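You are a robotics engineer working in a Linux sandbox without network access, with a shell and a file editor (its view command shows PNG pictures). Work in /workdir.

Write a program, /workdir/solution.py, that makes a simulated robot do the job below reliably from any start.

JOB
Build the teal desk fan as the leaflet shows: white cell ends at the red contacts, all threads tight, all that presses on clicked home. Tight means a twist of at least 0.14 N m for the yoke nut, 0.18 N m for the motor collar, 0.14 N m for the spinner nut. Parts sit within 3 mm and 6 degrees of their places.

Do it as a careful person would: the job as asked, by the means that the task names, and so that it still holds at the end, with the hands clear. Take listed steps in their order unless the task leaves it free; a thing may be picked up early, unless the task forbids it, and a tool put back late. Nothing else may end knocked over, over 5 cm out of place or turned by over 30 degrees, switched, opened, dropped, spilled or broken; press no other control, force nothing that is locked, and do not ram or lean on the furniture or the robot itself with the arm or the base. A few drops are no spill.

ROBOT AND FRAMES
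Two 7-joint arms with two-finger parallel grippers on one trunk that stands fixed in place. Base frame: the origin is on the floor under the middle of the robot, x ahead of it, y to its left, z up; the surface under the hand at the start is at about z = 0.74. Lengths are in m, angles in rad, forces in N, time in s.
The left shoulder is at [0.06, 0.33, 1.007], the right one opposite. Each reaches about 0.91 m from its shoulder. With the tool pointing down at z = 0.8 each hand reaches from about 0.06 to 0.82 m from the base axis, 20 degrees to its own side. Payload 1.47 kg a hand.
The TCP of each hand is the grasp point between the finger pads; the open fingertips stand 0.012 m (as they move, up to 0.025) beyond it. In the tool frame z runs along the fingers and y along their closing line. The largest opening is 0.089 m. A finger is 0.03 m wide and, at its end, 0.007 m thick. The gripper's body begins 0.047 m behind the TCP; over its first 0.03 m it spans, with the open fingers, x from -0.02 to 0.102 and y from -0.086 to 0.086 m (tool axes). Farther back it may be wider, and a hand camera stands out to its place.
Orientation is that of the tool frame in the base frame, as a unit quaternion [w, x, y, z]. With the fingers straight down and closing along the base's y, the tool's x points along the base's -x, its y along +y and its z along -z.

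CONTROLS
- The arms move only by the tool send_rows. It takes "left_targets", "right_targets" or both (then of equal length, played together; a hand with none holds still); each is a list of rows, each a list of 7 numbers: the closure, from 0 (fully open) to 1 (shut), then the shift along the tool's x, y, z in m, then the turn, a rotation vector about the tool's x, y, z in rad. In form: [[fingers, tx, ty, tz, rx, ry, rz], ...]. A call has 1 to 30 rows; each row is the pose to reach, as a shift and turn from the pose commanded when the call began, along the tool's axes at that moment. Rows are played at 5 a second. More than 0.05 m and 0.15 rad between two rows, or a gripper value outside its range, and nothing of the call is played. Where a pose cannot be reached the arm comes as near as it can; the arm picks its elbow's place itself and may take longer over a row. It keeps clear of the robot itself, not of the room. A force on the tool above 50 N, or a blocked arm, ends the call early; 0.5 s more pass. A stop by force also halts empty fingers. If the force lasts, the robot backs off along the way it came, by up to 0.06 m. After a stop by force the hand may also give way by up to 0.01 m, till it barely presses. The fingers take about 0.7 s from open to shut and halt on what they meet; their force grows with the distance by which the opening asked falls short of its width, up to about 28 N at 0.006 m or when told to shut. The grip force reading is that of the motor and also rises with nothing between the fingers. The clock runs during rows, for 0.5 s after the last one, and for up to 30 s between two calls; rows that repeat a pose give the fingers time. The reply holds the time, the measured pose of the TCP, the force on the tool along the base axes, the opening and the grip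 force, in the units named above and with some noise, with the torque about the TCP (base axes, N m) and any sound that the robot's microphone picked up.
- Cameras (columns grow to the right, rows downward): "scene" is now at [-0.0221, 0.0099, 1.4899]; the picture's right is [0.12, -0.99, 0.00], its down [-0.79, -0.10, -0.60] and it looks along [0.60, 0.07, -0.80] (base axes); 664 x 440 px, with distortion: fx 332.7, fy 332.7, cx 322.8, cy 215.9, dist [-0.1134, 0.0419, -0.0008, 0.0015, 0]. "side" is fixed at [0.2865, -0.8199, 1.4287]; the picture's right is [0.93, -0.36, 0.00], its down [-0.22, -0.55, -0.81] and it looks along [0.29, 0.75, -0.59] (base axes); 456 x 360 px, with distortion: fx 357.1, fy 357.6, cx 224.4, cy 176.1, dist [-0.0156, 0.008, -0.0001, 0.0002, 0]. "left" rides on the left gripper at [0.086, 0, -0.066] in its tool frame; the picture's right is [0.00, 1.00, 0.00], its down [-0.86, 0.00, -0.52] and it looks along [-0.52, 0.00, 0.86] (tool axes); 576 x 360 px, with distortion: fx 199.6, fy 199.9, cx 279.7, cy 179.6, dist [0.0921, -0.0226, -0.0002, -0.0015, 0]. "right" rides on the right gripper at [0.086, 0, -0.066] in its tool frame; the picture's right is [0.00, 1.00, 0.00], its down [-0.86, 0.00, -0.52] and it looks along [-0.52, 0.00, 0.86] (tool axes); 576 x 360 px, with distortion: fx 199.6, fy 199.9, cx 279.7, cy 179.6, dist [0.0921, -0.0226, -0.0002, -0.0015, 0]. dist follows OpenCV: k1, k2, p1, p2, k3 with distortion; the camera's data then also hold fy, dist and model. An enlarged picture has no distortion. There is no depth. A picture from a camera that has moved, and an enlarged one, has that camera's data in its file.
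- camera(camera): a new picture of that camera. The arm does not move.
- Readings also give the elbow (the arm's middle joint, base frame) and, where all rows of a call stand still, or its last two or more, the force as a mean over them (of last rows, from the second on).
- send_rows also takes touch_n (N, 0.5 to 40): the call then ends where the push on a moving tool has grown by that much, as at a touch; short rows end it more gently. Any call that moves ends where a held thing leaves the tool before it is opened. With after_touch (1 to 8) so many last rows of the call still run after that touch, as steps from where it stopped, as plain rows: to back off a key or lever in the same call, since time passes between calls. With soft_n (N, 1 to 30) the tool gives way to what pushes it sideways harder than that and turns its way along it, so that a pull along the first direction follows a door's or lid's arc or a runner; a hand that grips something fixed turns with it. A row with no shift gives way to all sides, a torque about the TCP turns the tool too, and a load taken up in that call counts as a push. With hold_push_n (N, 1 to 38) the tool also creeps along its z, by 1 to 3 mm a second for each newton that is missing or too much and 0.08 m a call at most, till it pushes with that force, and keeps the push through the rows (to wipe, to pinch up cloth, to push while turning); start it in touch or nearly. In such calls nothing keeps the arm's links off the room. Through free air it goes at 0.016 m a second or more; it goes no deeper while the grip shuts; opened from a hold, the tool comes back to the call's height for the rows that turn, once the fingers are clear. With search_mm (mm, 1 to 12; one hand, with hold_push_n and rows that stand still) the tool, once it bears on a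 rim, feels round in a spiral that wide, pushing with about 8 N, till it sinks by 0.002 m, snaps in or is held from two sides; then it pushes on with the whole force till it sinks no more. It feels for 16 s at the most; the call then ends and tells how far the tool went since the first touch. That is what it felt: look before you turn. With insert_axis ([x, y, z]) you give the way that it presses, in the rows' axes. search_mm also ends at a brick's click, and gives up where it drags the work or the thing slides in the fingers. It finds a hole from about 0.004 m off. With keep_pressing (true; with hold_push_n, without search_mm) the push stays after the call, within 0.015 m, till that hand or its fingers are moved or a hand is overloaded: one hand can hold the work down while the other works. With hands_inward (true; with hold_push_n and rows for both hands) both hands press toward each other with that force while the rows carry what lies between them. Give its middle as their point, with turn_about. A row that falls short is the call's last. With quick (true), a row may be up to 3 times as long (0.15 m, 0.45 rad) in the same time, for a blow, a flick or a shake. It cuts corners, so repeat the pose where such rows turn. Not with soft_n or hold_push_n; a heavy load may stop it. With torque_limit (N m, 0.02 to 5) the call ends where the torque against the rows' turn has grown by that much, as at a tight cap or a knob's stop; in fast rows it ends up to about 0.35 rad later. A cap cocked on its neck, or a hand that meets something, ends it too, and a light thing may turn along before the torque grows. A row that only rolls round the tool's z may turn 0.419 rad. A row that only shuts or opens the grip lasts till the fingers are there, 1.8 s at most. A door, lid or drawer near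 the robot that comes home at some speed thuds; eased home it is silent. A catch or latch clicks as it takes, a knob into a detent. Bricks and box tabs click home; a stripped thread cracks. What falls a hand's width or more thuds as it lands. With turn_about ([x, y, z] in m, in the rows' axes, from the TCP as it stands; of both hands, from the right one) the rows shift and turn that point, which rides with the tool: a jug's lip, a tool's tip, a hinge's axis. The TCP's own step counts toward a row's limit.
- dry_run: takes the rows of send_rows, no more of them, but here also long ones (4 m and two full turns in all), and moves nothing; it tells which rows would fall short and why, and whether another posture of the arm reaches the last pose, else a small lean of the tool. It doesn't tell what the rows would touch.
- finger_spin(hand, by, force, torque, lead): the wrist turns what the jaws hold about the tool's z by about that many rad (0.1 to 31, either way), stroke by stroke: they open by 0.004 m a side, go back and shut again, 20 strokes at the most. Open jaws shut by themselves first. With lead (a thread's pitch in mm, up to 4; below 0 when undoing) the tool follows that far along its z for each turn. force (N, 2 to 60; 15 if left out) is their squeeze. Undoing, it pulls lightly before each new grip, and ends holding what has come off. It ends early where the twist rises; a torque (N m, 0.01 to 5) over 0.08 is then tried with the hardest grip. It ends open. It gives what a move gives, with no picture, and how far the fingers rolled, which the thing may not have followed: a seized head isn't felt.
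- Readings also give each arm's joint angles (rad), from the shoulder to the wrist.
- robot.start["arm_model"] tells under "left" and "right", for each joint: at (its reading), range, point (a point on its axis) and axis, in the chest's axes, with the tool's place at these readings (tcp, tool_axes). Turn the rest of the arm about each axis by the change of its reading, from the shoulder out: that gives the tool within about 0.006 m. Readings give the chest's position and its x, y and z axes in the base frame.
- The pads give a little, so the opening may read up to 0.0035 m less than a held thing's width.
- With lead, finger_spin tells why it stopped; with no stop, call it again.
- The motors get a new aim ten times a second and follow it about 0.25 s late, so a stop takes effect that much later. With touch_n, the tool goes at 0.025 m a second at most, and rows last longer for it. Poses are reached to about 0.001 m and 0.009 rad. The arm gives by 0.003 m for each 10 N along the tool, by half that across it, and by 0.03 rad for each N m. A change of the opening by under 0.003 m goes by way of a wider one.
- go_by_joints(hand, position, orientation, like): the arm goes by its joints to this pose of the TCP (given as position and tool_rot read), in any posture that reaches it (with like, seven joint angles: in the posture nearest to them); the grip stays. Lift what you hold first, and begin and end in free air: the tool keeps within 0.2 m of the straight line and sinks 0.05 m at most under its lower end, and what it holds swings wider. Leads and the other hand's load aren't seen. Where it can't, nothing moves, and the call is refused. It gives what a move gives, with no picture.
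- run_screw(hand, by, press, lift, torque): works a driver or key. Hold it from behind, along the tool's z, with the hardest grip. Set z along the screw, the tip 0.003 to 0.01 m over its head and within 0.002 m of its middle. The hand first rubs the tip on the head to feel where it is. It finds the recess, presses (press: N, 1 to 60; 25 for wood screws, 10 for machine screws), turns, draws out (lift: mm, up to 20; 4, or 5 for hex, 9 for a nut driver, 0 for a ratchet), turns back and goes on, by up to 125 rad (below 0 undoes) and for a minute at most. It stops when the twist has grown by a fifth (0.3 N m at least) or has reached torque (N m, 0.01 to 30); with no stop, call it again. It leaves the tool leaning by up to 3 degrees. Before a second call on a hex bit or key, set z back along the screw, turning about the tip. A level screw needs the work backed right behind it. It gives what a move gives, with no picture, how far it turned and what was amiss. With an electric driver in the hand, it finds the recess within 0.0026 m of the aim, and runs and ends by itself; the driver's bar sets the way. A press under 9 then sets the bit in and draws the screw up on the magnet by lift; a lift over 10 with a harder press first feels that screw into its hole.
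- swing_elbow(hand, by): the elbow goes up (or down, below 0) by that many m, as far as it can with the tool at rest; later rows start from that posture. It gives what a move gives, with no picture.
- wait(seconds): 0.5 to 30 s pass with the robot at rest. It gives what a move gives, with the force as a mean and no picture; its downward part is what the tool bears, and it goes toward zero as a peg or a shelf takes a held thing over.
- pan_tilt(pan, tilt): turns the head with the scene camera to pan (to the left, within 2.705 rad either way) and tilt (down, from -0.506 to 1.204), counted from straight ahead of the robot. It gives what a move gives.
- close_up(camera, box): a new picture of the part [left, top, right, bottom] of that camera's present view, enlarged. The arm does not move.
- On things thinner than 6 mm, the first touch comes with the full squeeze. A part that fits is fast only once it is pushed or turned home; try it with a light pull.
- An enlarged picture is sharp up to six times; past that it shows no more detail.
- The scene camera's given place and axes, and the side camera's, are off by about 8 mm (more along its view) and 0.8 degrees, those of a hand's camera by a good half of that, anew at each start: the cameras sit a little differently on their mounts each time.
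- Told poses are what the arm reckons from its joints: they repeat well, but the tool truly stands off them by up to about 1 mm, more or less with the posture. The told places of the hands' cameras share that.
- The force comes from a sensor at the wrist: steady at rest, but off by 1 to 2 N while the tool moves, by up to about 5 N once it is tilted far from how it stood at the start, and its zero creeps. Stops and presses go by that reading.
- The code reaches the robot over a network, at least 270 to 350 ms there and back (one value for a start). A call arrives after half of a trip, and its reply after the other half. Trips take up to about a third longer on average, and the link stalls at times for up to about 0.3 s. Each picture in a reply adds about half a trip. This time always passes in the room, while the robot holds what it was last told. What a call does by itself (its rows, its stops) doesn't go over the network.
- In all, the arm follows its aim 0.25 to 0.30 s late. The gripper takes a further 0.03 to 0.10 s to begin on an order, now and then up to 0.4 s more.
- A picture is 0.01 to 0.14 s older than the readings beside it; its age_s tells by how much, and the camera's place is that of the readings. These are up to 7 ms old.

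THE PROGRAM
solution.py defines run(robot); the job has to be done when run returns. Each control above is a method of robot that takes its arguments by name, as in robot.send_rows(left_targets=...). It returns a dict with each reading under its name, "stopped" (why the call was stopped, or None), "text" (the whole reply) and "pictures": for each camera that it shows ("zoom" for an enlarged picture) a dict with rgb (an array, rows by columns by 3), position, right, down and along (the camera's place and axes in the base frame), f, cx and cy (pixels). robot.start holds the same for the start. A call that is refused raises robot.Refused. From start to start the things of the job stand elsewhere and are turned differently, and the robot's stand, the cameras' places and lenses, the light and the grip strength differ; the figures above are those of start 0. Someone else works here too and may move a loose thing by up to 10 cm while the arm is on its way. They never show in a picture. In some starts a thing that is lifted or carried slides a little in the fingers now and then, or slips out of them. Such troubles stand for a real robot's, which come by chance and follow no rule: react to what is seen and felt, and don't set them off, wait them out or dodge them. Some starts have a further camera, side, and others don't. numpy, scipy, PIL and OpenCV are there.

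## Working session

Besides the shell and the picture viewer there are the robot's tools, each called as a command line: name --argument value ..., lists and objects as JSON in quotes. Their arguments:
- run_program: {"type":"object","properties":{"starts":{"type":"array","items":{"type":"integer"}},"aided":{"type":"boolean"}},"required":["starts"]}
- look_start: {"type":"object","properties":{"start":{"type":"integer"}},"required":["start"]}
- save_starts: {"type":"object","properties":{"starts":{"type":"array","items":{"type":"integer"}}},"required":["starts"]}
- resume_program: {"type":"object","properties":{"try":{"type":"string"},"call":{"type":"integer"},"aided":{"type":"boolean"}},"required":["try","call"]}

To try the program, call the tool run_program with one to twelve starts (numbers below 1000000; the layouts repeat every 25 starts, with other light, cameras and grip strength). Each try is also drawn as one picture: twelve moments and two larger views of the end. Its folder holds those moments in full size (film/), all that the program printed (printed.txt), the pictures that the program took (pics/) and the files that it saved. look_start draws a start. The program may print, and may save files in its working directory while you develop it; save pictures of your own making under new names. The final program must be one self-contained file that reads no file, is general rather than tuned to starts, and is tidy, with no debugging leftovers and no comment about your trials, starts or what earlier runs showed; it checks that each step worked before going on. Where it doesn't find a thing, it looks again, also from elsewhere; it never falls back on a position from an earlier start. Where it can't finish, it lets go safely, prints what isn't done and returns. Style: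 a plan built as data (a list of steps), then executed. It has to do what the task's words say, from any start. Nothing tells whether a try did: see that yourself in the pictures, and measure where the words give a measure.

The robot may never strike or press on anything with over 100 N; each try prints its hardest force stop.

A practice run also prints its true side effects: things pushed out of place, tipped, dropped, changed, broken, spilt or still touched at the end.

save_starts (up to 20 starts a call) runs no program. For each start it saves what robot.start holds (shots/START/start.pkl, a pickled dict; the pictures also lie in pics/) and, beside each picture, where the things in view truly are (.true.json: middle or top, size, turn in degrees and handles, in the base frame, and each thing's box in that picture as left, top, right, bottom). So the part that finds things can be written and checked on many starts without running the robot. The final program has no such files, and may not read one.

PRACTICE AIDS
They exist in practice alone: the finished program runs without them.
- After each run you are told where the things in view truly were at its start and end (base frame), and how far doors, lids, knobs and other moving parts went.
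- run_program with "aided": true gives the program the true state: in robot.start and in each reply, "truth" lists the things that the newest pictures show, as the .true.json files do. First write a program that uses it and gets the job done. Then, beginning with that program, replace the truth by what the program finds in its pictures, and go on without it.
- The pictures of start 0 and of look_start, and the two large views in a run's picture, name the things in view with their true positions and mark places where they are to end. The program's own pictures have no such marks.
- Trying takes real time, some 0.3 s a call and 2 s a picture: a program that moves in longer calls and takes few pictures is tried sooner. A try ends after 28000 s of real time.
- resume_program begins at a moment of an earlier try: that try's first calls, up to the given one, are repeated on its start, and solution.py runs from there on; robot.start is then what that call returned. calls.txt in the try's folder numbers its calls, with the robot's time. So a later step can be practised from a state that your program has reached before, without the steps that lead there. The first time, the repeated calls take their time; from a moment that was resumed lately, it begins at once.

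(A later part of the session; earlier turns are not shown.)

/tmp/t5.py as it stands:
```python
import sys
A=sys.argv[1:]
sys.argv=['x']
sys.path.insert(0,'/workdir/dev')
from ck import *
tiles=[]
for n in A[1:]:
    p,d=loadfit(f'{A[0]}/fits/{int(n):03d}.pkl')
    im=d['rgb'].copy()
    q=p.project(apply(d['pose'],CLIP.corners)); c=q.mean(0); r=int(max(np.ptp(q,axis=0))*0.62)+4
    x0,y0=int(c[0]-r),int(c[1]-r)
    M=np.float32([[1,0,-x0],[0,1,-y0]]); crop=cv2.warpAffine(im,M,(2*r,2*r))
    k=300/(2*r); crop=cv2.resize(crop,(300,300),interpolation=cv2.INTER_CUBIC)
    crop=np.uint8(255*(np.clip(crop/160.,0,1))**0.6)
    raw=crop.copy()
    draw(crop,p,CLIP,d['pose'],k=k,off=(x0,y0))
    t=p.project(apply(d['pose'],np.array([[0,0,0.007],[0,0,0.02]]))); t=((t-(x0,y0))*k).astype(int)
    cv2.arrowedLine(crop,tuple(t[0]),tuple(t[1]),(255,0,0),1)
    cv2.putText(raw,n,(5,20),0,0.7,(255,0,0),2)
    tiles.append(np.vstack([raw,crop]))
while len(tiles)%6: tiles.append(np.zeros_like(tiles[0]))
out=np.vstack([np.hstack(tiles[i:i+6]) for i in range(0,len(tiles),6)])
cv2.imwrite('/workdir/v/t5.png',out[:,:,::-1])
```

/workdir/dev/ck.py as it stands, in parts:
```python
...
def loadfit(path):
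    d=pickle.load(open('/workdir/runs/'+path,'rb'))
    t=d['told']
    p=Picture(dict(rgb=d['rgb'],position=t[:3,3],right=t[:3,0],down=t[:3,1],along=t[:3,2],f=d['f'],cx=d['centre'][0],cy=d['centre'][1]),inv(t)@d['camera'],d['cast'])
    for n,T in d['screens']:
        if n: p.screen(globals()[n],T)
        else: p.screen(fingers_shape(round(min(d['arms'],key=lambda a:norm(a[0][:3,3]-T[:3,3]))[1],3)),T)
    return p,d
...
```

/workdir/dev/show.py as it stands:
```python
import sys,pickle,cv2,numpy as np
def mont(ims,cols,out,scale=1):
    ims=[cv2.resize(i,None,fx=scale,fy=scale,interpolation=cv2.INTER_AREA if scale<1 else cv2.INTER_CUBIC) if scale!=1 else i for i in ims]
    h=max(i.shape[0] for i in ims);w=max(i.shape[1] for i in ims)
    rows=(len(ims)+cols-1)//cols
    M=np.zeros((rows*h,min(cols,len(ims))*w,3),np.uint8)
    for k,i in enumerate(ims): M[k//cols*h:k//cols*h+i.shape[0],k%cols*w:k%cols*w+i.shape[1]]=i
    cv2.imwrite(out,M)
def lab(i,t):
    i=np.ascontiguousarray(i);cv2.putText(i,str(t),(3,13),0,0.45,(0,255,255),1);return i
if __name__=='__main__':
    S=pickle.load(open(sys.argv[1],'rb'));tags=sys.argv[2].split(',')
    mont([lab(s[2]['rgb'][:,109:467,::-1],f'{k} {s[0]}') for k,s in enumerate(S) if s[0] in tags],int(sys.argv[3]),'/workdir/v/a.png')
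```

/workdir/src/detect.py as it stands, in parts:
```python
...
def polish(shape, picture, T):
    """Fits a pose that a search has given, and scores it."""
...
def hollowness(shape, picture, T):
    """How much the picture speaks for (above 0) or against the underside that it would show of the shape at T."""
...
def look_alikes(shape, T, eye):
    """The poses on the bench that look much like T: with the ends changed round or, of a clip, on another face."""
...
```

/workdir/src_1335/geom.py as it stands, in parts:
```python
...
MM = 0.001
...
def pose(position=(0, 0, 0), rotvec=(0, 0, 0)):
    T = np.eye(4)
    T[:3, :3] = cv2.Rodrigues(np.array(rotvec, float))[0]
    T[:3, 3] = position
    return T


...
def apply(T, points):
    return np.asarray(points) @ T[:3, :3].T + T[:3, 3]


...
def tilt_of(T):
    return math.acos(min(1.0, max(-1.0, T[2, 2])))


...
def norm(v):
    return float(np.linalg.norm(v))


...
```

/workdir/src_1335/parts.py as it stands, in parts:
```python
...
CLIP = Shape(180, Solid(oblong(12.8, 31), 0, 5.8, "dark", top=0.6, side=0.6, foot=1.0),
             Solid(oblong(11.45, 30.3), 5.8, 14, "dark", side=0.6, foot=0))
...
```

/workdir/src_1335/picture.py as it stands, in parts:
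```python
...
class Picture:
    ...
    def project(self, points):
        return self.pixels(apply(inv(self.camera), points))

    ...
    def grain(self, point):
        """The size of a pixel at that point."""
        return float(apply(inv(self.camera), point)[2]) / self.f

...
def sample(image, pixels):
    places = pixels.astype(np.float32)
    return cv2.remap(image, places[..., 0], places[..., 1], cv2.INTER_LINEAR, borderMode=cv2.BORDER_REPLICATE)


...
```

```bash
cd /workdir/runs; for s in 165 166 167 168; do echo "##### $s"; sed -n '/=== FLIP/,$p' 041_start$s/log.txt | grep "FLIP\|RIGHT\|tilt\|TROUBLE\|fetching\|held\|shut\|set down\|last look" | cut -c1-115 | sed 's/clip1 //' | awk '/last look/{printf "  LL %s\n",$5; next}{print}' | grep -v "LL"; done
```

```text
##### 165
[77 168s] === FLIP 1 
[83 179s] shut 30.80 30.30 [-0.2 -0.5  0.9] None 
[90 188s] held firm 0.79 0.80 0.87 [ 0.17  0.   -0.26  0.03 -6.08 -1.31] #28
[92 192s] set down [-0.19 -0.58 -1.22] [ 2.1 -1.6  0.6] 
[94 195s] === RIGHT 
[94 195s] tilt 90.04 [-0.54 -0.84 -0.  ] 
[99 203s] TROUBLE Trouble('the is no longer under the hand as it seemed to be') 
[99 203s] tilt 180.00 [ 0. -0. -1.] 
[160 264s] shut 30.80 30.30 [-0.9  0.5  0.3] None 
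[167 276s] held SUNK 0.63 0.80 0.89 [-3.8   0.43  3.35 -2.1   4.19  1.99] #39
[169 280s] set down [ 0.03  0.1  -1.92] [-1.6  0.4  0.5] 
[174 287s] tilt 90.00 [-0.6 -0.8  0. ] 
[181 299s] shut 30.80 30.30 [-1.7  0.8  0.5] None 
[185 306s] held firm 0.75 0.74 0.84 [-0.62  0.33  0.14  0.42 -4.43 -6.88] #46
[187 310s] set down [-0.01 -0.38 -0.73] [-0.7  0.4  0.8] 
[195 323s] shut 30.80 31.00 [-0.2  0.1  0.4] None 
[198 325s] held firm 0.92 0.91 0.94 [-1.48  0.41 -0.26 -0.24  5.12  4.04] #51
[200 329s] set down [-0.07  0.32 -0.13] [-0.3  0.2  0.9] 
[202 333s] RIGHTED 
[202 333s] === FLIP 2 
[210 347s] shut 12.70 11.45 [-1.9  0.4  0.6] None 
[215 355s] held firm 0.75 0.74 0.80 [ 0.3   0.21  0.03 -0.08 -0.63 -3.3 ] #54
[217 359s] set down [-0.07  0.12  0.63] [-0.8  0.3  0.5] 
[219 363s] === RIGHT 
[219 363s] tilt 89.76 [0.96 0.27 0.  ] 
[225 373s] shut 12.70 11.45 [-0.8  0.2  0.2] None 
[229 380s] held firm 0.69 0.70 0.81 [-1.27  0.13  0.23  0.01 -0.45 -0.58] #60
[231 384s] set down [-0.07 -0.39 -1.87] [-1.6  0.4  0.6] 
[240 401s] shut 30.80 31.00 [-0.5  0.1  0.3] None 
[243 404s] held firm 0.90 0.89 0.94 [-1.14  0.44 -0.02  0.18  4.83 -2.5 ] #65
[245 408s] set down [0.32 0.1  0.13] [-0.5  0.1  0.8] 
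[247 411s] RIGHTED 
[247 411s] === FLIP 3 
[257 427s] shut 30.80 30.30 [-0.9  0.2  0.3] None 
[261 434s] held firm 0.79 0.78 0.86 [-1.39  0.47  0.09 -0.   -4.34 -0.18] #70
[263 438s] set down [-0.4  -0.59 -1.62] [-1.3  0.8  0.2] 
[276 460s] shut 30.80 30.30 [-0.6  0.2  0.3] None 
[280 466s] held SWUNG 0.49 0.64 0.93 [ -4.01  -0.11   7.78  -0.01 253.3   -0.52] #79
[282 471s] set down [-0.13  0.32 -1.45] [-1.4  0.4  0.9] 
[284 474s] === RIGHT 
[284 474s] tilt 179.82 [ 0.  0. -1.] 
[293 490s] shut 12.70 11.45 [-0.9  0.2  0.5] None 
[296 496s] held firm 0.69 0.66 0.76 [-1.75  0.57 -0.2   0.06 -2.97 -2.09] #86
[298 500s] set down [ 0.17 -0.22 -1.86] [-1.6  0.8  0.8] 
[300 504s] tilt 89.99 [0.57 0.82 0.  ] 
[308 518s] shut 12.70 11.45 [-0.1  0.5  0.2] None 
[317 530s] held firm 0.65 0.69 0.82 [-0.66  0.11  0.26 -0.14  1.44 -0.26] #92
[319 534s] set down [-0.   -0.34 -0.89] [-0.7  0.6  0.9] 
[328 550s] shut 30.80 31.00 [-0.3  0.1  0.5] None 
[331 553s] held firm 0.91 0.91 0.96 [-0.52  0.44 -0.06  0.07  5.29 -1.04] #97
[333 558s] set down [ 0.84 -0.39 -0.14] [-0.4  0.6  0.7] 
[335 561s] RIGHTED 
##### 166
[73 166s] === FLIP 2 
[79 178s] shut 12.90 11.45 [-1.4 -0.1  1.2] None 
[84 185s] held firm 0.63 0.62 0.72 [-0.66  0.72  0.14 -0.04 -0.64 -3.31] #23
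[86 189s] set down [-0.08  0.16 -0.24] [0.1 0.1 0.7] 
[88 192s] === RIGHT 
[88 192s] tilt 89.95 [ 0.48 -0.88  0.  ] 
[96 208s] shut 12.90 11.45 [ 0.7  0.8 -0.1] None 
[100 214s] TROUBLE Trouble('the has slipped out of the fingers') 
[122 255s] shut 13.20 12.80 [-0.8  0.6  1.4] None 
[124 257s] TROUBLE Trouble('the has slipped out of the fingers') 
[137 276s] tilt 90.00 [-0.53  0.85  0.  ] 
[137 276s] fetching 
[145 294s] shut 14.10 8.20 [-0.2  0.2 -0.1] None 
[148 296s] held firm 0.79 0.80 0.84 [-0.12  1.34 -0.07 -0.09 -2.24 -3.36] #53
[150 301s] set down [-0.26  0.22  0.22] [0.1 0.3 0. ] 
[152 304s] tilt 89.97 [-0.18  0.98  0.  ] 
[160 318s] shut 30.90 30.30 [-1.3  0.   1.4] None 
[165 325s] held firm 0.82 0.79 0.83 [ 1.02  1.22 -1.   -0.01 -0.51 -0.91] #58
[167 330s] set down [ 0.16 -0.24  0.48] [0.4 0.1 0.2] 
[175 342s] shut 30.90 31.00 [-0.2  0.  -0.1] None 
[178 346s] held firm 0.87 0.87 0.95 [ 0.17  1.05  0.08  0.28  4.39 -4.  ] #63
[180 350s] set down [-0.19  0.18 -0.07] [-0.1  0.3  0.2] 
[182 353s] RIGHTED 
[182 353s] === FLIP 3 
[189 365s] shut 30.90 30.30 [-1.   0.1  0.8] None 
[194 373s] held firm 0.79 0.80 0.92 [ 0.57  1.07 -0.3  -0.05  2.72  0.62] #66
[196 377s] set down [ 0.09 -0.02 -1.02] [0.  0.2 0.2] 
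[205 394s] shut 30.90 30.30 [-1.   0.1  0.8] None 
[210 402s] held firm 0.77 0.75 0.77 [-0.22  1.06  0.07  0.56 -3.31 -7.51] #71
[212 406s] set down [-0.51 -0.16 -1.08] [0.4 0.2 0.5] 
[214 410s] === RIGHT 
[214 410s] tilt 179.92 [-0.  0. -1.] 
[217 415s] fetching 
[224 429s] shut 30.90 30.30 [0.  0.  0.3] None 
[227 431s] held firm 0.84 0.85 0.90 [-0.16  1.22 -0.34  0.02 -5.64  1.31] #78
[229 435s] set down [-0.02  0.37  0.51] [-0.1 -0.1  0.3] 
[231 438s] tilt 179.89 [ 0. -0. -1.] 
[237 449s] TROUBLE Trouble('the is no longer under the hand as it seemed to be') 
[240 454s] tilt 180.00 [ 0.  0. -1.] 
[247 468s] TROUBLE Trouble('the is no longer under the hand as it seemed to be') 
[250 473s] tilt 180.00 [ 0.  0. -1.] 
[254 482s] fetching 
[262 496s] shut 30.90 30.30 [-0.1  0.1 -0.1] None 
[265 499s] held firm 0.84 0.83 0.90 [-0.25  1.19 -0.45  0.02 -5.77  1.28] #97
[267 503s] set down [-0.26  0.33  0.55] [-0.2  0.1  0.2] 
[269 506s] tilt 180.00 [-0. -0. -1.] 
[273 512s] fetching 
[281 527s] shut 30.90 30.30 [0.1 0.  0.2] None 
[284 530s] held firm 0.81 0.82 0.91 [-0.3   1.21 -0.58  0.06 -4.52  0.61] #104
[286 534s] set down [0.06 0.04 0.28] [ 0.1 -0.1  0.5] 
[288 537s] tilt 180.00 [ 0.  0. -1.] 
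[292 543s] fetching 
[299 557s] TROUBLE Trouble('the is no longer under the hand as it seemed to be') 
[299 557s] tilt 180.00 [ 0.  0. -1.] 
[305 569s] TROUBLE Trouble('the is no longer under the hand as it seemed to be') 
##### 167
[61 142s] === FLIP 3 
[67 152s] shut 30.70 30.30 [0.2 0.  0.4] None 
[74 165s] held firm 0.86 0.86 0.90 [ 0.53  0.39 -0.04  0.02 -7.62  0.39] #27
[76 169s] set down [ 0.56 -0.31 -1.2 ] [0.  0.3 1.1] 
[86 185s] shut 30.70 30.30 [0.  0.  0.2] None 
[92 194s] held firm 0.74 0.74 0.97 [-0.31  0.41 -0.25  0.08  2.73 -1.14] #32
[94 198s] set down [-0.02 -0.23 -1.09] [-0.2  0.1  0.8] 
[96 202s] === RIGHT 
[96 202s] tilt 179.99 [-0.  0. -1.] 
[106 217s] shut 30.70 30.30 [0.1 0.1 0.5] None 
[111 224s] held firm 0.76 0.77 0.93 [ 0.16  0.4  -0.19  0.05 -5.51  0.77] #39
[113 229s] set down [-0.19 -0.03 -1.14] [-0.1  0.   0.8] 
[118 237s] tilt 90.00 [-0.73 -0.68  0.  ] 
[125 248s] shut 30.70 30.30 [0.1 0.3 0.1] None 
[129 255s] held firm 0.65 0.63 0.86 [-0.12  0.34  0.09 -0.43 -0.84  5.28] #46
[131 259s] set down [ 0.11 -0.06  0.57] [-0.1  0.2  0.5] 
[139 272s] shut 30.70 31.00 [-0.1  0.   0.3] None 
[142 274s] held firm 0.88 0.86 0.94 [-0.43  0.33  0.12  0.1  -4.36 -0.92] #51
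[144 278s] set down [ 0.19 -0.58 -0.42] [-0.2  0.2  0.6] 
[146 282s] RIGHTED 
[146 282s] === FLIP 0 
[154 294s] shut 30.70 30.30 [0.1 0.1 0.5] None 
[159 302s] held firm 0.76 0.78 0.87 [ 0.11  0.37 -0.18  0.04 -0.15 -1.08] #54
[161 306s] set down [ 0.2   0.12 -0.18] [-0.1  0.4  0.7] 
[163 310s] === RIGHT 
[163 310s] tilt 90.03 [ 0.72  0.69 -0.  ] 
[169 319s] shut 30.70 30.30 [-0.1  0.4  0.3] None 
[174 328s] held firm 0.71 0.72 0.86 [-0.82  0.34 -0.16 -0.15 -5.04  3.98] #61
[176 332s] set down [-0.32 -0.21 -1.12] [-0.1  0.2  0.1] 
[181 339s] tilt 90.00 [-0.72 -0.7   0.  ] 
[188 352s] shut 30.70 30.30 [0.  0.2 0.1] None 
[192 358s] held firm 0.78 0.81 0.88 [-0.05  0.27 -0.45  0.07 -0.21  0.16] #68
[194 362s] set down [ 0.04 -0.09 -0.03] [0.2 0.2 0.6] 
[202 375s] shut 30.70 31.00 [0.1 0.3 0.4] None 
[205 378s] held firm 0.84 0.84 0.94 [-0.91  0.37 -0.26  0.13  0.51 -1.74] #73
[207 381s] set down [-0.05 -0.06 -0.04] [0.1 0.5 0.3] 
[209 386s] RIGHTED 
[209 386s] === FLIP 1 
[216 398s] shut 30.70 30.30 [ 0.6 -0.3  0.1] None 
[223 407s] held firm 0.93 0.93 0.94 [ 1.43  0.55  0.17 -0.09 -3.4   2.  ] #76
[225 411s] set down [-0.12 -0.04 -1.34] [0.2 0.3 0.6] 
[227 414s] === RIGHT 
[227 414s] tilt 89.95 [-0.96 -0.28  0.  ] 
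[229 416s] fetching 
[236 429s] TROUBLE Trouble('the is no longer under the hand as it seemed to be') 
[236 429s] tilt 180.00 [ 0.  0. -1.] 
[243 442s] TROUBLE Trouble('the is no longer under the hand as it seemed to be') 
[250 456s] TROUBLE Trouble('the is no longer under the hand as it seemed to be') 
[250 456s] tilt 180.00 [ 0.  0. -1.] 
[258 470s] shut 12.70 11.45 [0.4 0.1 0.1] None 
[263 478s] held firm 0.75 0.66 0.89 [-2.1   0.47  0.38 -0.08  1.01  0.69] #102
[265 482s] set down [ 0.2  -0.05 -0.71] [0.4 0.  0.6] 
[267 486s] tilt 90.00 [-0.98  0.21  0.  ] 
[277 502s] shut 12.70 11.45 [0.5 0.2 0.2] None 
[284 511s] held firm 0.68 0.69 0.81 [-1.18  0.8  -0.39  0.05 -1.09  0.11] #107
[286 516s] set down [-0.25 -0.13 -1.24] [ 0.3 -0.3  0.6] 
[294 529s] shut 30.70 31.00 [0.3 0.3 0. ] None 
[297 533s] held firm 0.81 0.81 0.93 [-0.22  0.53  0.55 -0.14  0.21  2.24] #112
[299 537s] set down [ 0.11 -0.04 -0.75] [ 0.4 -0.1  0.4] 
[301 540s] RIGHTED 
##### 168
[59 137s] === FLIP 0 
[66 150s] shut 30.90 30.30 [0.1 0.  0.2] None 
[75 161s] held SUNK 0.57 0.85 0.87 [-0.27  0.05 -1.56  0.38 -2.77  1.52] #20
[77 165s] set down [ 0.53  0.54 -0.79] [ 0.1 -0.3  0.4] 
[79 168s] === RIGHT 
[79 168s] tilt 90.02 [ 0.33  0.94 -0.  ] 
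[87 182s] shut 30.90 30.30 [ 0.1 -0.1  0.1] None 
[93 191s] held SUNK 0.38 0.77 0.81 [-1.16  0.1  -2.45  1.17  2.96  4.11] #25
[95 195s] set down [ 0.13 -0.13 -0.89] [-0.3  0.2  0.4] 
[103 207s] shut 30.90 31.00 [ 0.   0.  -0.1] None 
[106 211s] held firm 0.93 0.93 0.93 [-0.6   0.08 -0.2   0.09 -3.34 -1.52] #31
[108 214s] set down [ 0.02 -0.18 -0.2 ] [0.  0.  0.2] 
[110 217s] RIGHTED 
[110 217s] === FLIP 1 
[118 230s] shut 30.90 30.30 [ 0.1  0.  -0.1] None 
[125 239s] held SUNK 0.54 0.85 0.96 [-0.63  0.07 -1.5   0.1  -2.83  0.31] #34
[127 242s] set down [ 0.2   0.52 -0.68] [-0.2  0.2  0.2] 
[129 246s] === RIGHT 
[129 246s] tilt 89.72 [0.33 0.94 0.  ] 
[137 260s] shut 30.90 30.30 [ 0.2 -0.1  0.2] None 
[141 267s] held SUNK 0.39 0.75 0.85 [-1.18  0.04 -2.51 -0.99  4.85 -4.1 ] #39
[143 271s] set down [ 0.71 -0.12 -0.73] [ 0.1 -0.2  0.3] 
[151 282s] shut 30.90 31.00 [-0.3 -0.1  0.3] None 
[154 285s] held firm 0.92 0.90 0.92 [-0.45 -0.02  0.17 -0.41 -2.69  7.49] #44
[156 289s] set down [0.17 0.22 0.03] [-0.3  0.1  0.3] 
[158 292s] RIGHTED 
[158 292s] === FLIP 2 
[166 304s] shut 30.90 30.30 [-0.2  0.3  0.2] None 
[173 313s] held SUNK 0.54 0.85 0.84 [-0.84  0.09 -1.78  0.38 -2.45  1.42] #47
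[175 317s] set down [ 0.23  0.33 -0.79] [ 0.1  0.  -0.2] 
[177 320s] === RIGHT 
[177 320s] tilt 89.87 [0.33 0.94 0.  ] 
[185 334s] shut 30.90 30.30 [ 0.5 -0.4 -0.1] None 
[190 343s] held SUNK 0.41 0.76 0.85 [-1.    0.08 -2.61  0.74  2.98  2.94] #52
[192 347s] set down [ 0.12 -0.1  -0.76] [ 0.1 -0.1  0. ] 
[200 360s] shut 30.90 31.00 [0.  0.2 0.4] None 
[203 362s] held firm 0.92 0.90 0.91 [-0.51  0.06  0.11 -0.37 -2.02  6.74] #57
[205 366s] set down [-0.08 -0.   -0.11] [0.5 0.2 0.1] 
[207 369s] RIGHTED 
[207 369s] === FLIP 3 
[215 381s] shut 30.90 30.30 [-0.1  0.2  0.1] None 
[220 389s] held firm 0.64 0.75 0.84 [-1.53  0.08  0.01 -0.08  3.73  1.51] #60
[222 393s] set down [ 0.11  0.38 -0.71] [ 0.1 -0.2  0.3] 
[231 413s] TROUBLE Trouble('the is no longer under the hand as it seemed to be') 
[231 413s] === RIGHT 
[231 413s] tilt 90.00 [-0.85 -0.52 -0.  ] 
[243 435s] shut 30.90 30.30 [0.2 0.  0.5] None 
[250 444s] held firm 0.74 0.77 0.86 [-0.32 -0.32  0.76  0.08 -2.92 -0.87] #77
[252 448s] set down [-0.21  0.45 -1.14] [-0.7 -0.3  0.5] 
[257 456s] tilt 90.00 [-1.   -0.06  0.  ] 
[264 468s] shut 30.90 30.30 [-0.1  0.1 -0.1] None 
[271 477s] held SUNK 0.53 0.78 0.84 [-0.68  0.07 -1.69  0.19  2.84  0.52] #84
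[273 481s] set down [-0.41  0.55 -0.83] [-0.1  0.2  0.2] 
[281 493s] shut 30.90 31.00 [0.1 0.  0. ] None 
[284 497s] held firm 0.90 0.90 0.93 [ 0.02  0.09 -0.06  0.37 -3.98 -6.68] #89
[286 501s] set down [ 0.26 -0.29 -0.24] [-0.4  0.   0.4] 
[288 504s] RIGHTED 
```

```bash
cd /workdir/runs; sed -n '/^\[214 /,$p' 041_start166/log.txt | cut -c1-130 | head -64; echo; sed -n '/^\[227 /,/^\[258 /p' 041_start167/log.txt | cut -c1-130
```

```text
[214 410s] === RIGHT clip1 
[214 410s] tilt 179.92 [-0.  0. -1.] 
[217 415s] spot clip1 0.86 #72
[217 415s] spot clip1 0.86 #73
[217 415s] fetching 
[220 421s] spot clip1 0.91 #74
[220 421s] spot clip1 0.93 #75
[222 424s] last look clip1 0.83 1.00 [-0.02 -0.42  0.    0.    0.   -7.96] #76
[222 424s] spot clip1 0.93 #77
[224 429s] shut clip1 30.90 30.30 [0.  0.  0.3] None 
[227 431s] held clip1 firm 0.84 0.85 0.90 [-0.16  1.22 -0.34  0.02 -5.64  1.31] #78
[229 435s] set down [-0.02  0.37  0.51] [-0.1 -0.1  0.3] 
[231 438s] tilt 179.89 [ 0. -0. -1.] 
[234 443s] spot clip1 0.89 #79
[234 443s] spot clip1 0.89 #80
[236 446s] last look clip1 0.63 1.00 [-0.23 -0.37  0.    0.    0.    0.44] #81
[236 446s] spot clip1 0.84 #82
[237 449s] TROUBLE Trouble('the clip1 is no longer under the hand as it seemed to be') 
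[240 454s] spot clip1 0.92 #83
[240 454s] spot clip1 0.94 #84
[240 454s] tilt 180.00 [ 0.  0. -1.] 
[244 461s] spot clip1 0.95 #85
[244 461s] spot clip1 0.95 #86
[246 465s] last look clip1 0.74 1.00 [-0.12  0.26  0.    0.    0.   -1.6 ] #87
[246 465s] spot clip1 0.89 #88
[247 468s] TROUBLE Trouble('the clip1 is no longer under the hand as it seemed to be') 
[250 473s] spot clip1 0.93 #89
[250 473s] spot clip1 0.94 #90
[250 473s] tilt 180.00 [ 0.  0. -1.] 
[254 482s] spot clip1 0.90 #91
[254 482s] spot clip1 0.90 #92
[254 482s] fetching 
[258 489s] spot clip1 0.90 #93
[258 489s] spot clip1 0.91 #94
[260 492s] last look clip1 0.82 1.00 [-0.34 -0.41  0.    0.    0.   -3.84] #95
[260 492s] spot clip1 0.91 #96
[262 496s] shut clip1 30.90 30.30 [-0.1  0.1 -0.1] None 
[265 499s] held clip1 firm 0.84 0.83 0.90 [-0.25  1.19 -0.45  0.02 -5.77  1.28] #97
[267 503s] set down [-0.26  0.33  0.55] [-0.2  0.1  0.2] 
[269 506s] tilt 180.00 [-0. -0. -1.] 
[273 512s] spot clip1 0.90 #98
[273 512s] spot clip1 0.90 #99
[273 512s] fetching 
[277 520s] spot clip1 0.91 #100
[277 520s] spot clip1 0.93 #101
[279 523s] last look clip1 0.85 1.00 [-0.08 -0.12  0.    0.    0.   -2.9 ] #102
[279 523s] spot clip1 0.95 #103
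[281 527s] shut clip1 30.90 30.30 [0.1 0.  0.2] None 
[284 530s] held clip1 firm 0.81 0.82 0.91 [-0.3   1.21 -0.58  0.06 -4.52  0.61] #104
[286 534s] set down [0.06 0.04 0.28] [ 0.1 -0.1  0.5] 
[288 537s] tilt 180.00 [ 0.  0. -1.] 
[292 543s] spot clip1 0.91 #105
[292 543s] spot clip1 0.91 #106
[292 543s] fetching 
[296 551s] spot clip1 0.92 #107
[296 551s] spot clip1 0.92 #108
[298 554s] last look clip1 0.69 1.00 [-0.   -0.15  0.    0.    0.    5.61] #109
[298 554s] spot clip1 0.91 #110
[299 557s] TROUBLE Trouble('the clip1 is no longer under the hand as it seemed to be') 
[299 557s] tilt 180.00 [ 0.  0. -1.] 
[302 562s] spot clip1 0.88 #111
[302 562s] spot clip1 0.92 #112
[302 562s] spot rack 0.96 #113
[304 566s] last look clip1 0.67 1.00 [ 0.26 -0.44  0.    0.    0.   -7.62] #114

[227 414s] === RIGHT clip1 
[227 414s] tilt 89.95 [-0.96 -0.28  0.  ] 
[229 416s] spot clip1 0.88 #77
[229 416s] spot clip1 0.89 #78
[229 416s] spot spinner 0.88 #79
[229 416s] fetching 
[233 423s] spot clip1 0.89 #80
[233 423s] spot clip1 0.89 #81
[235 426s] last look clip1 0.74 1.00 [ 0.01 -0.    0.    0.    0.    2.  ] #82
[235 426s] spot clip1 0.95 #83
[236 429s] TROUBLE Trouble('the clip1 is no longer under the hand as it seemed to be') 
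[236 429s] tilt 180.00 [ 0.  0. -1.] 
[240 435s] spot clip1 0.92 #84
[240 435s] spot clip1 0.92 #85
[240 435s] spot cell2 0.69 #86
[240 435s] spot rack 0.68 #87
[240 435s] spot collar 0.77 #88
[240 435s] spot nut 0.59 #89
[240 435s] spot clip2 0.90 #90
[242 440s] last look clip1 0.64 1.00 [-0.49 -0.56  0.    0.    0.    5.18] #91
[242 440s] spot clip1 0.84 #92
[243 442s] TROUBLE Trouble('the clip1 is no longer under the hand as it seemed to be') 
[247 449s] spot clip1 0.93 #93
[247 449s] spot clip1 0.94 #94
[249 453s] last look clip1 0.72 1.00 [-0.8   0.39  0.    0.    0.    3.09] #95
[249 453s] spot clip1 0.96 #96
[250 456s] TROUBLE Trouble('the clip1 is no longer under the hand as it seemed to be') 
[250 456s] tilt 180.00 [ 0.  0. -1.] 
[254 462s] spot clip1 0.95 #97
[254 462s] spot clip1 0.96 #98
[254 462s] spot nut 0.92 #99
[256 466s] last look clip1 0.82 1.00 [-0.46  0.33  0.    0.    0.   -3.27] #100
[256 466s] spot clip1 0.96 #101
[258 470s] shut clip1 12.70 11.45 [0.4 0.1 0.1] None 
```

```bash
cd /workdir; python /tmp/t5.py 041_start166 80 82 84 86 88 110; cp v/t5.png v/t5a.png; python /tmp/t5.py 041_start167 81 83 85 92 94 96; python - <<'E'
import cv2,numpy as np
a,b=cv2.imread('/workdir/v/t5a.png'),cv2.imread('/workdir/v/t5.png')
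cv2.imwrite('/workdir/v/t5.png',cv2.resize(np.vstack([a,b]),None,fx=0.8,fy=0.8,interpolation=cv2.INTER_AREA))
E
cat > /tmp/t7.py <<'E'
import sys
A=sys.argv[1:]
sys.argv=['x']
sys.path.insert(0,'/workdir/dev')
from ck import *
np.set_printoptions(precision=2,suppress=True)
for n in A[1:]:
    p,d=loadfit(f'{A[0]}/fits/{int(n):03d}.pkl')
    out=[]
    for T in [d['pose']]+list(look_alikes(CLIP,d['pose'],p.camera[:3,3])):
        s=polish(CLIP,p,T)
        ray=p.camera[:3,3]-s.pose[:3,3]
        out.append(f'tilt {tilt_of(s.pose):.1f} face {s.pose[:3,2]@ray/norm(ray):+.1f} s{s.score:.2f} a{s.agreement:.2f} h{hollowness(CLIP,p,s.pose):+.2f}')
    print(n,' | '.join(out))
E
python /tmp/t7.py 041_start166 80 82 84 86 88 110;  python /tmp/t7.py 041_start167 81 83 85 92 94 96
```

```text
80 tilt 3.1 face -0.9 s0.89 a0.68 h+0.38 | tilt 1.6 face +0.4 s0.80 a0.47 h+0.00 | tilt 0.0 face +0.9 s0.85 a0.56 h+0.00 | tilt 1.6 face -0.3 s0.84 a0.54 h-0.28
82 tilt 0.0 face +1.0 s0.84 a0.64 h+0.00 | tilt 1.6 face +0.3 s0.78 a0.42 h+0.00 | tilt 3.1 face -1.0 s0.84 a0.54 h-0.30 | tilt 1.6 face -0.2 s0.78 a0.51 h+0.00
84 tilt 3.1 face -0.8 s0.94 a0.88 h+0.38 | tilt 1.6 face -0.5 s0.79 a0.69 h-0.22 | tilt 0.0 face +0.9 s0.92 a0.83 h+0.00 | tilt 1.6 face +0.6 s0.87 a0.68 h+0.00
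86 tilt 3.1 face -0.9 s0.95 a0.83 h-0.18 | tilt 1.6 face +0.0 s0.76 a0.46 h+0.00 | tilt 0.0 face +0.9 s0.91 a0.70 h+0.00 | tilt 1.6 face +0.0 s0.79 a0.45 h+0.00
88 tilt 0.0 face +1.0 s0.89 a0.64 h+0.00 | tilt 1.6 face +0.1 s0.75 a0.38 h+0.00 | tilt 3.1 face -1.0 s0.91 a0.71 h-0.30 | tilt 1.6 face +0.0 s0.73 a0.40 h+0.00
110 tilt 3.1 face -0.7 s0.91 a0.72 h+0.28 | tilt 1.6 face -0.6 s0.86 a0.62 h-0.30 | tilt 0.0 face +0.8 s0.88 a0.64 h+0.00 | tilt 1.6 face +0.7 s0.80 a0.45 h+0.00
81 tilt 0.0 face +0.8 s0.88 a0.63 h+0.00 | tilt 1.6 face +0.6 s0.73 a0.51 h+0.00 | tilt 3.1 face -0.8 s0.85 a0.63 h+0.08 | tilt 1.6 face -0.5 s0.72 a0.32 h-0.30
83 tilt 3.1 face -0.8 s0.95 a0.83 h+0.24 | tilt 1.6 face -0.6 s0.85 a0.57 h-0.30 | tilt 0.0 face +0.8 s0.92 a0.74 h+0.00 | tilt 1.6 face +0.7 s0.79 a0.51 h+0.00
85 tilt 3.1 face -0.9 s0.92 a0.71 h+0.38 | tilt 1.6 face +0.4 s0.92 a0.77 h+0.00 | tilt 0.0 face +0.9 s0.89 a0.71 h+0.00 | tilt 1.6 face -0.3 s0.90 a0.79 h-0.18
92 tilt 0.0 face +1.0 s0.83 a0.50 h+0.00 | tilt 1.6 face +0.3 s0.76 a0.42 h+0.00 | tilt 3.1 face -1.0 s0.82 a0.46 h-0.30 | tilt 1.6 face -0.2 s0.74 a0.39 h+0.00
94 tilt 0.0 face +0.9 s0.94 a0.86 h+0.00 | tilt 1.6 face +0.5 s0.82 a0.59 h+0.00 | tilt 3.1 face -0.8 s0.91 a0.81 h+0.24 | tilt 1.6 face -0.5 s0.78 a0.53 h-0.30
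96 tilt 3.1 face -0.8 s0.96 a0.84 h+0.29 | tilt 1.6 face -0.6 s0.83 a0.57 h-0.30 | tilt 0.0 face +0.8 s0.92 a0.72 h+0.00 | tilt 1.6 face +0.6 s0.80 a0.46 h+0.00
```

View /workdir/v/t5.png

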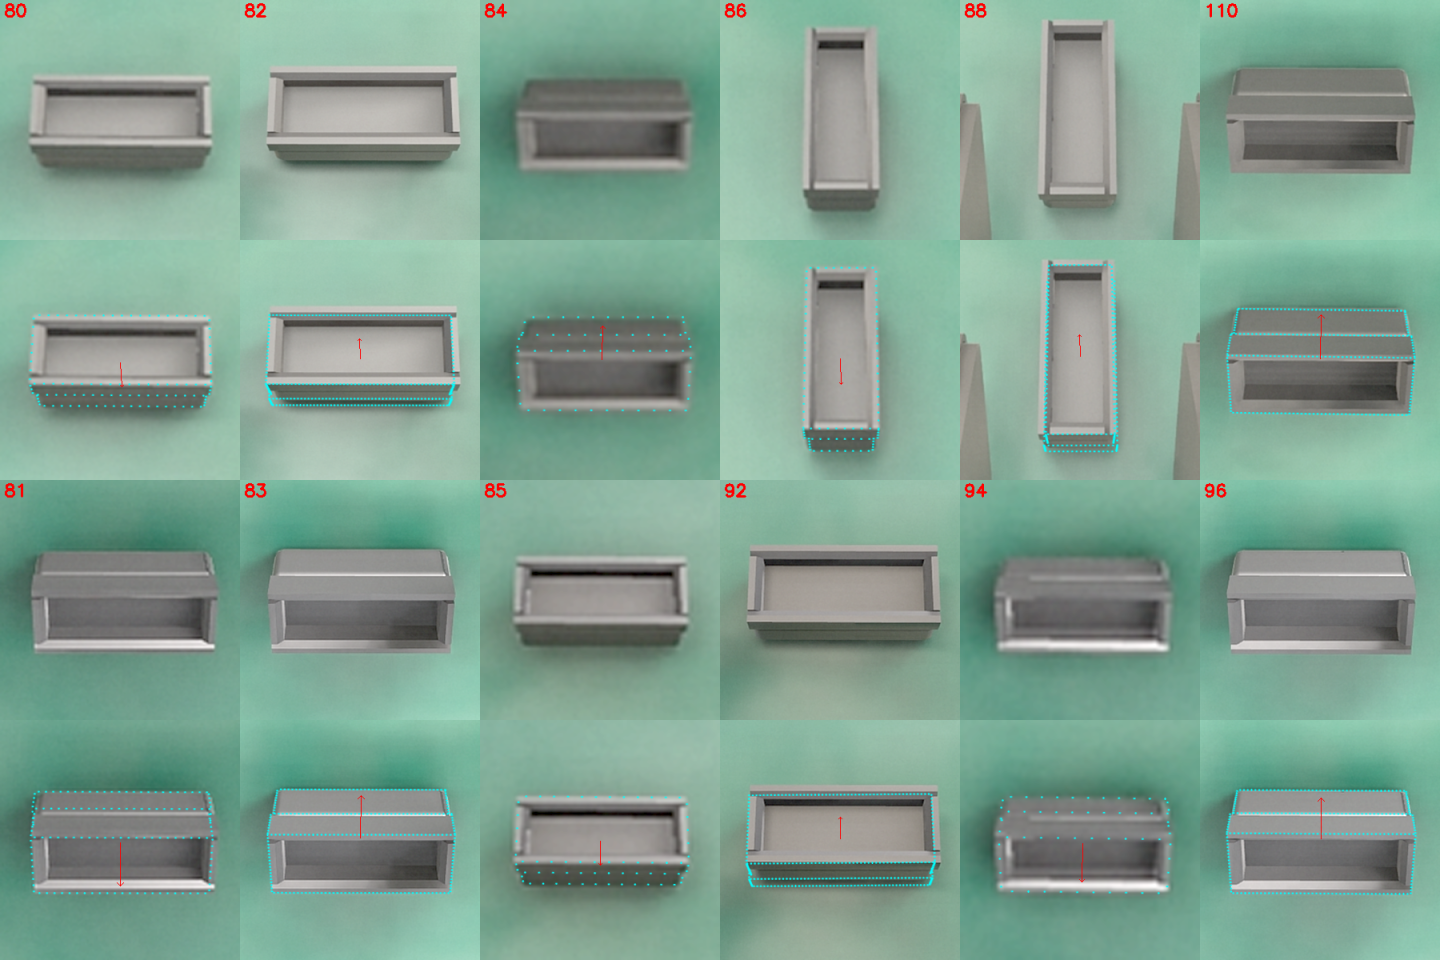

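```bash
cd /workdir; cat > /tmp/t8.py <<'E'
import sys,glob,os
sys.argv=['x']
sys.path.insert(0,'/workdir/dev')
from ck import *
from multiprocessing import Pool
def relief(picture,T,height):
    x,y=np.meshgrid(np.linspace(-1,1,21),np.linspace(-1,1,5))
    out=[]
    for a,b in ((5.2*x,9*y),(2.5*y,14*x)):
        pts=np.stack([a,b,np.full_like(a,height)],-1).reshape(-1,3)*MM
        prof=sample(picture.smooth,picture.project(apply(T,pts))[None])[0].reshape(5,-1).reshape(5,21,3).mean((0,2))
        out.append(np.abs(prof[2:]-2*prof[1:-1]+prof[:-2]).max()/(prof.mean()+5))
    return out
def one(c):
    p,d=loadfit(c); out=[]
    if abs(d['pose'][2,1])>0.5: return c+' on end'
    for T in [d['pose']]+list(look_alikes(CLIP,d['pose'],p.camera[:3,3])):
        s=polish(CLIP,p,T); ray=p.camera[:3,3]-s.pose[:3,3]; f=s.pose[:3,2]@ray/norm(ray)
        r=relief(p,s.pose,14*(f>0)) if abs(f)>0.3 else (0,0)
        out.append((round(tilt_of(s.pose),1),f,s.score,s.agreement,hollowness(CLIP,p,s.pose),*r))
    out.sort(key=lambda o:(o[0],-o[1]))
    return c[9:12]+' '+c[-7:-4]+f' g{p.grain(d["pose"][:3,3])*1000:.2f} '+' | '.join(f'f{o[1]:+.1f} a{o[3]:.2f} h{o[4]:+.1f} r{o[5]:.2f},{o[6]:.2f}' for o in out)
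cases=[f'041_start166/fits/{n:03d}.pkl' for n in (80,82,84,86,88,110,60,62)]+[f'041_start167/fits/{n:03d}.pkl' for n in (81,83,85,92,94,96,48,50)]
cases+=[f'040_start161/fits/{n}.pkl' for n in (122,125,129,132,134,140,142,167,172,176,113,115,184,186)]+[f'040_start162/fits/{n:03d}.pkl' for n in (97,111,113)]
cases+=[f'041_start168/fits/{n:03d}.pkl' for n in (28,30)]+[f'041_start165/fits/{n:03d}.pkl' for n in (48,50)]
print('upright | side top toward | side hollow toward | upside down')
print('\n'.join(Pool(2).map(one,cases)))
E
python /tmp/t8.py
```

```text
upright | side top toward | side hollow toward | upside down
166 080 g0.39 f+0.9 a0.56 h+0.0 r0.24,0.25 | f+0.4 a0.47 h+0.0 r0.08,0.09 | f-0.3 a0.54 h-0.3 r0.04,0.16 | f-0.9 a0.68 h+0.4 r0.26,0.44
166 082 g0.16 f+1.0 a0.64 h+0.0 r0.63,0.53 | f+0.3 a0.42 h+0.0 r0.00,0.00 | f-0.2 a0.51 h+0.0 r0.00,0.00 | f-1.0 a0.54 h-0.3 r0.47,0.29
166 084 g0.68 f+0.9 a0.83 h+0.0 r0.14,0.32 | f+0.6 a0.68 h+0.0 r0.02,0.03 | f-0.5 a0.69 h-0.2 r0.02,0.03 | f-0.8 a0.88 h+0.4 r0.18,0.47
166 086 g0.34 f+0.9 a0.70 h+0.0 r0.05,0.89 | f+0.0 a0.45 h+0.0 r0.00,0.00 | f+0.0 a0.46 h+0.0 r0.00,0.00 | f-0.9 a0.83 h-0.2 r0.13,0.51
166 088 g0.21 f+1.0 a0.64 h+0.0 r0.14,0.85 | f+0.1 a0.38 h+0.0 r0.00,0.00 | f+0.0 a0.40 h+0.0 r0.00,0.00 | f-1.0 a0.71 h-0.3 r0.15,0.87
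166 110 g0.17 f+0.8 a0.64 h+0.0 r0.35,0.76 | f+0.7 a0.45 h+0.0 r0.33,0.06 | f-0.6 a0.62 h-0.3 r0.44,0.03 | f-0.7 a0.72 h+0.3 r0.38,0.83
166 060 g0.44 f+0.9 a0.76 h+0.0 r0.07,0.02 | f+0.6 a0.45 h+0.0 r0.01,0.06 | f-0.5 a0.55 h-0.3 r0.01,0.05 | f-0.8 a0.79 h-0.3 r0.06,0.02
166 062 g0.18 f+0.8 a0.88 h+0.0 r0.22,0.02 | f+0.6 a0.46 h+0.0 r0.26,0.03 | f-0.6 a0.58 h-0.3 r0.28,0.05 | f-0.8 a0.66 h-0.3 r0.22,0.02
167 081 g0.34 f+0.8 a0.63 h+0.0 r0.38,0.71 | f+0.6 a0.51 h+0.0 r0.10,0.04 | f-0.5 a0.32 h-0.3 r0.03,0.03 | f-0.8 a0.63 h+0.1 r0.41,0.47
167 083 g0.16 f+0.8 a0.74 h+0.0 r0.62,1.02 | f+0.7 a0.51 h+0.0 r0.71,0.16 | f-0.6 a0.57 h-0.3 r0.49,0.05 | f-0.8 a0.83 h+0.2 r0.57,0.48
167 085 g0.61 f+0.9 a0.71 h+0.0 r0.20,0.12 | f+0.4 a0.77 h+0.0 r0.08,0.23 | f-0.3 a0.79 h-0.2 r0.09,0.23 | f-0.9 a0.71 h+0.4 r0.15,0.13
167 092 g0.16 f+1.0 a0.50 h+0.0 r0.40,0.51 | f+0.3 a0.42 h+0.0 r0.19,0.22 | f-0.2 a0.39 h+0.0 r0.00,0.00 | f-1.0 a0.46 h-0.3 r0.40,0.21
167 094 g0.75 f+0.9 a0.86 h+0.0 r0.30,0.25 | f+0.5 a0.59 h+0.0 r0.03,0.09 | f-0.5 a0.53 h-0.3 r0.02,0.05 | f-0.8 a0.81 h+0.2 r0.25,0.35
167 096 g0.16 f+0.8 a0.72 h+0.0 r0.72,1.11 | f+0.6 a0.46 h+0.0 r0.56,0.20 | f-0.6 a0.57 h-0.3 r0.46,0.05 | f-0.8 a0.84 h+0.3 r0.63,0.42
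167 048 g0.44 f+0.9 a0.82 h+0.0 r0.05,0.05 | f+0.5 a0.50 h+0.0 r0.04,0.10 | f-0.5 a0.66 h-0.3 r0.06,0.15 | f-0.8 a0.79 h-0.3 r0.07,0.02
167 050 g0.18 f+0.8 a0.86 h+0.0 r0.20,0.02 | f+0.6 a0.55 h+0.0 r0.60,0.10 | f-0.6 a0.69 h-0.3 r0.46,0.09 | f-0.8 a0.75 h-0.3 r0.18,0.03
161 122 g0.16 f+1.0 a0.49 h+0.0 r0.77,0.23 | f+0.3 a0.76 h+0.0 r0.09,0.09 | f-0.2 a0.30 h+0.0 r0.00,0.00 | f-1.0 a0.71 h-0.3 r0.96,0.02
161 125 g0.43 f+0.9 a0.56 h+0.0 r0.21,0.04 | f+0.5 a0.87 h+0.0 r0.06,0.21 | f-0.5 a0.69 h-0.3 r0.07,0.12 | f-0.8 a0.66 h-0.3 r0.18,0.10
161 129 g0.17 f+0.5 a0.44 h+0.0 r0.44,0.04 | f+0.9 a0.88 h+0.0 r0.37,0.05 | f-0.9 a0.78 h-0.3 r0.73,0.04 | f-0.4 a0.55 h-0.0 r0.47,0.05
161 132 g0.46 f+0.8 a0.55 h+0.0 r0.09,0.14 | f+0.6 a0.62 h+0.0 r0.27,0.40 | f-0.6 a0.69 h+0.4 r0.27,0.27 | f-0.8 a0.51 h-0.3 r0.12,0.11
161 134 g0.17 f+0.8 a0.49 h+0.0 r0.21,0.07 | f+0.7 a0.62 h+0.0 r0.95,0.39 | f-0.6 a0.79 h+0.3 r0.84,0.46 | f-0.7 a0.60 h-0.2 r0.21,0.13
161 140 g0.33 f+1.0 a0.40 h+0.0 r0.34,0.03 | f+0.1 a0.37 h+0.0 r0.00,0.00 | f-0.0 a0.71 h+0.0 r0.00,0.00 | f-1.0 a0.85 h-0.3 r0.37,0.07
161 142 g0.14 f+1.0 a0.43 h+0.0 r0.52,0.14 | f+0.2 a0.48 h+0.0 r0.00,0.00 | f-0.1 a0.83 h+0.0 r0.00,0.00 | f-1.0 a0.75 h-0.3 r0.89,0.06
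161 167 g0.70 f+0.5 a0.68 h+0.0 r0.02,0.06 | f+0.9 a0.86 h+0.0 r0.12,0.14 | f-0.9 a0.75 h-0.3 r0.09,0.12 | f-0.5 a0.64 h-0.3 r0.01,0.06
161 172 g0.37 f+0.9 a0.76 h+0.0 r0.23,1.17 | f+0.5 a0.64 h+0.0 r0.07,0.10 | f-0.4 a0.65 h-0.2 r0.04,0.11 | f-0.9 a0.78 h+0.4 r0.21,1.86
161 176 g0.15 f+1.0 a0.49 h+0.0 r0.43,0.28 | f+0.3 a0.39 h+0.0 r0.03,0.53 | f-0.2 a0.32 h+0.0 r0.00,0.00 | f-1.0 a0.58 h+0.4 r0.57,1.28
161 113 g0.35 f+0.9 a0.78 h+0.0 r0.06,0.08 | f+0.5 a0.41 h+0.0 r0.13,0.07 | f-0.5 a0.38 h-0.3 r0.11,0.07 | f-0.9 a0.55 h-0.3 r0.10,0.10
161 115 g0.18 f+0.8 a0.82 h+0.0 r0.02,0.04 | f+0.6 a0.38 h+0.0 r0.35,0.08 | f-0.6 a0.41 h-0.2 r0.31,0.08 | f-0.8 a0.52 h-0.3 r0.18,0.05
161 184 g0.46 f+0.8 a0.62 h+0.0 r0.03,0.37 | f+0.6 a0.57 h+0.0 r0.13,0.22 | f-0.6 a0.84 h+0.1 r0.09,0.32 | f-0.8 a0.73 h-0.3 r0.02,0.28
161 186 g0.18 f+0.8 a0.59 h+0.0 r0.18,0.12 | f+0.6 a0.55 h+0.0 r0.26,0.66 | f-0.6 a0.92 h+0.1 r0.26,0.49 | f-0.8 a0.66 h-0.3 r0.28,0.27
162 097 g0.38 f+0.8 a0.91 h+0.0 r0.03,0.11 | f+0.6 a0.49 h+0.0 r0.08,0.11 | f-0.6 a0.51 h-0.2 r0.09,0.06 | f-0.8 a0.52 h-0.3 r0.13,0.17
162 111 g0.45 f+0.8 a0.55 h+0.0 r0.06,0.04 | f+0.6 a0.61 h+0.0 r0.12,0.29 | f-0.6 a0.94 h+0.1 r0.14,0.37 | f-0.8 a0.68 h-0.3 r0.05,0.04
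162 113 g0.18 f+0.7 a0.44 h+0.0 r0.12,0.08 | f+0.7 a0.50 h+0.0 r0.19,0.28 | f-0.7 a0.90 h-0.0 r0.38,0.29 | f-0.7 a0.63 h-0.3 r0.18,0.06
168 028 g0.51 f+0.6 a0.37 h+0.0 r0.04,0.54 | f+0.2 a0.26 h+0.0 r0.00,0.00 | f-0.1 a0.30 h+0.0 r0.00,0.00 | f-0.6 a0.35 h+0.4 r0.03,0.61
168 030 g0.18 f+0.8 a0.91 h+0.0 r0.13,0.06 | f+0.6 a0.44 h+0.0 r0.17,0.07 | f-0.5 a0.48 h-0.3 r0.24,0.09 | f-0.8 a0.59 h-0.3 r0.32,0.09
165 048 g0.44 f+0.9 a0.77 h+0.0 r0.05,0.04 | f+0.5 a0.43 h+0.0 r0.06,0.03 | f-0.5 a0.46 h-0.2 r0.07,0.04 | f-0.9 a0.73 h-0.3 r0.16,0.03
165 050 g0.18 f+0.8 a0.76 h+0.0 r0.10,0.03 | f+0.6 a0.50 h+0.0 r0.51,0.02 | f-0.6 a0.64 h-0.3 r0.45,0.02 | f-0.8 a0.74 h-0.3 r0.50,0.03
```

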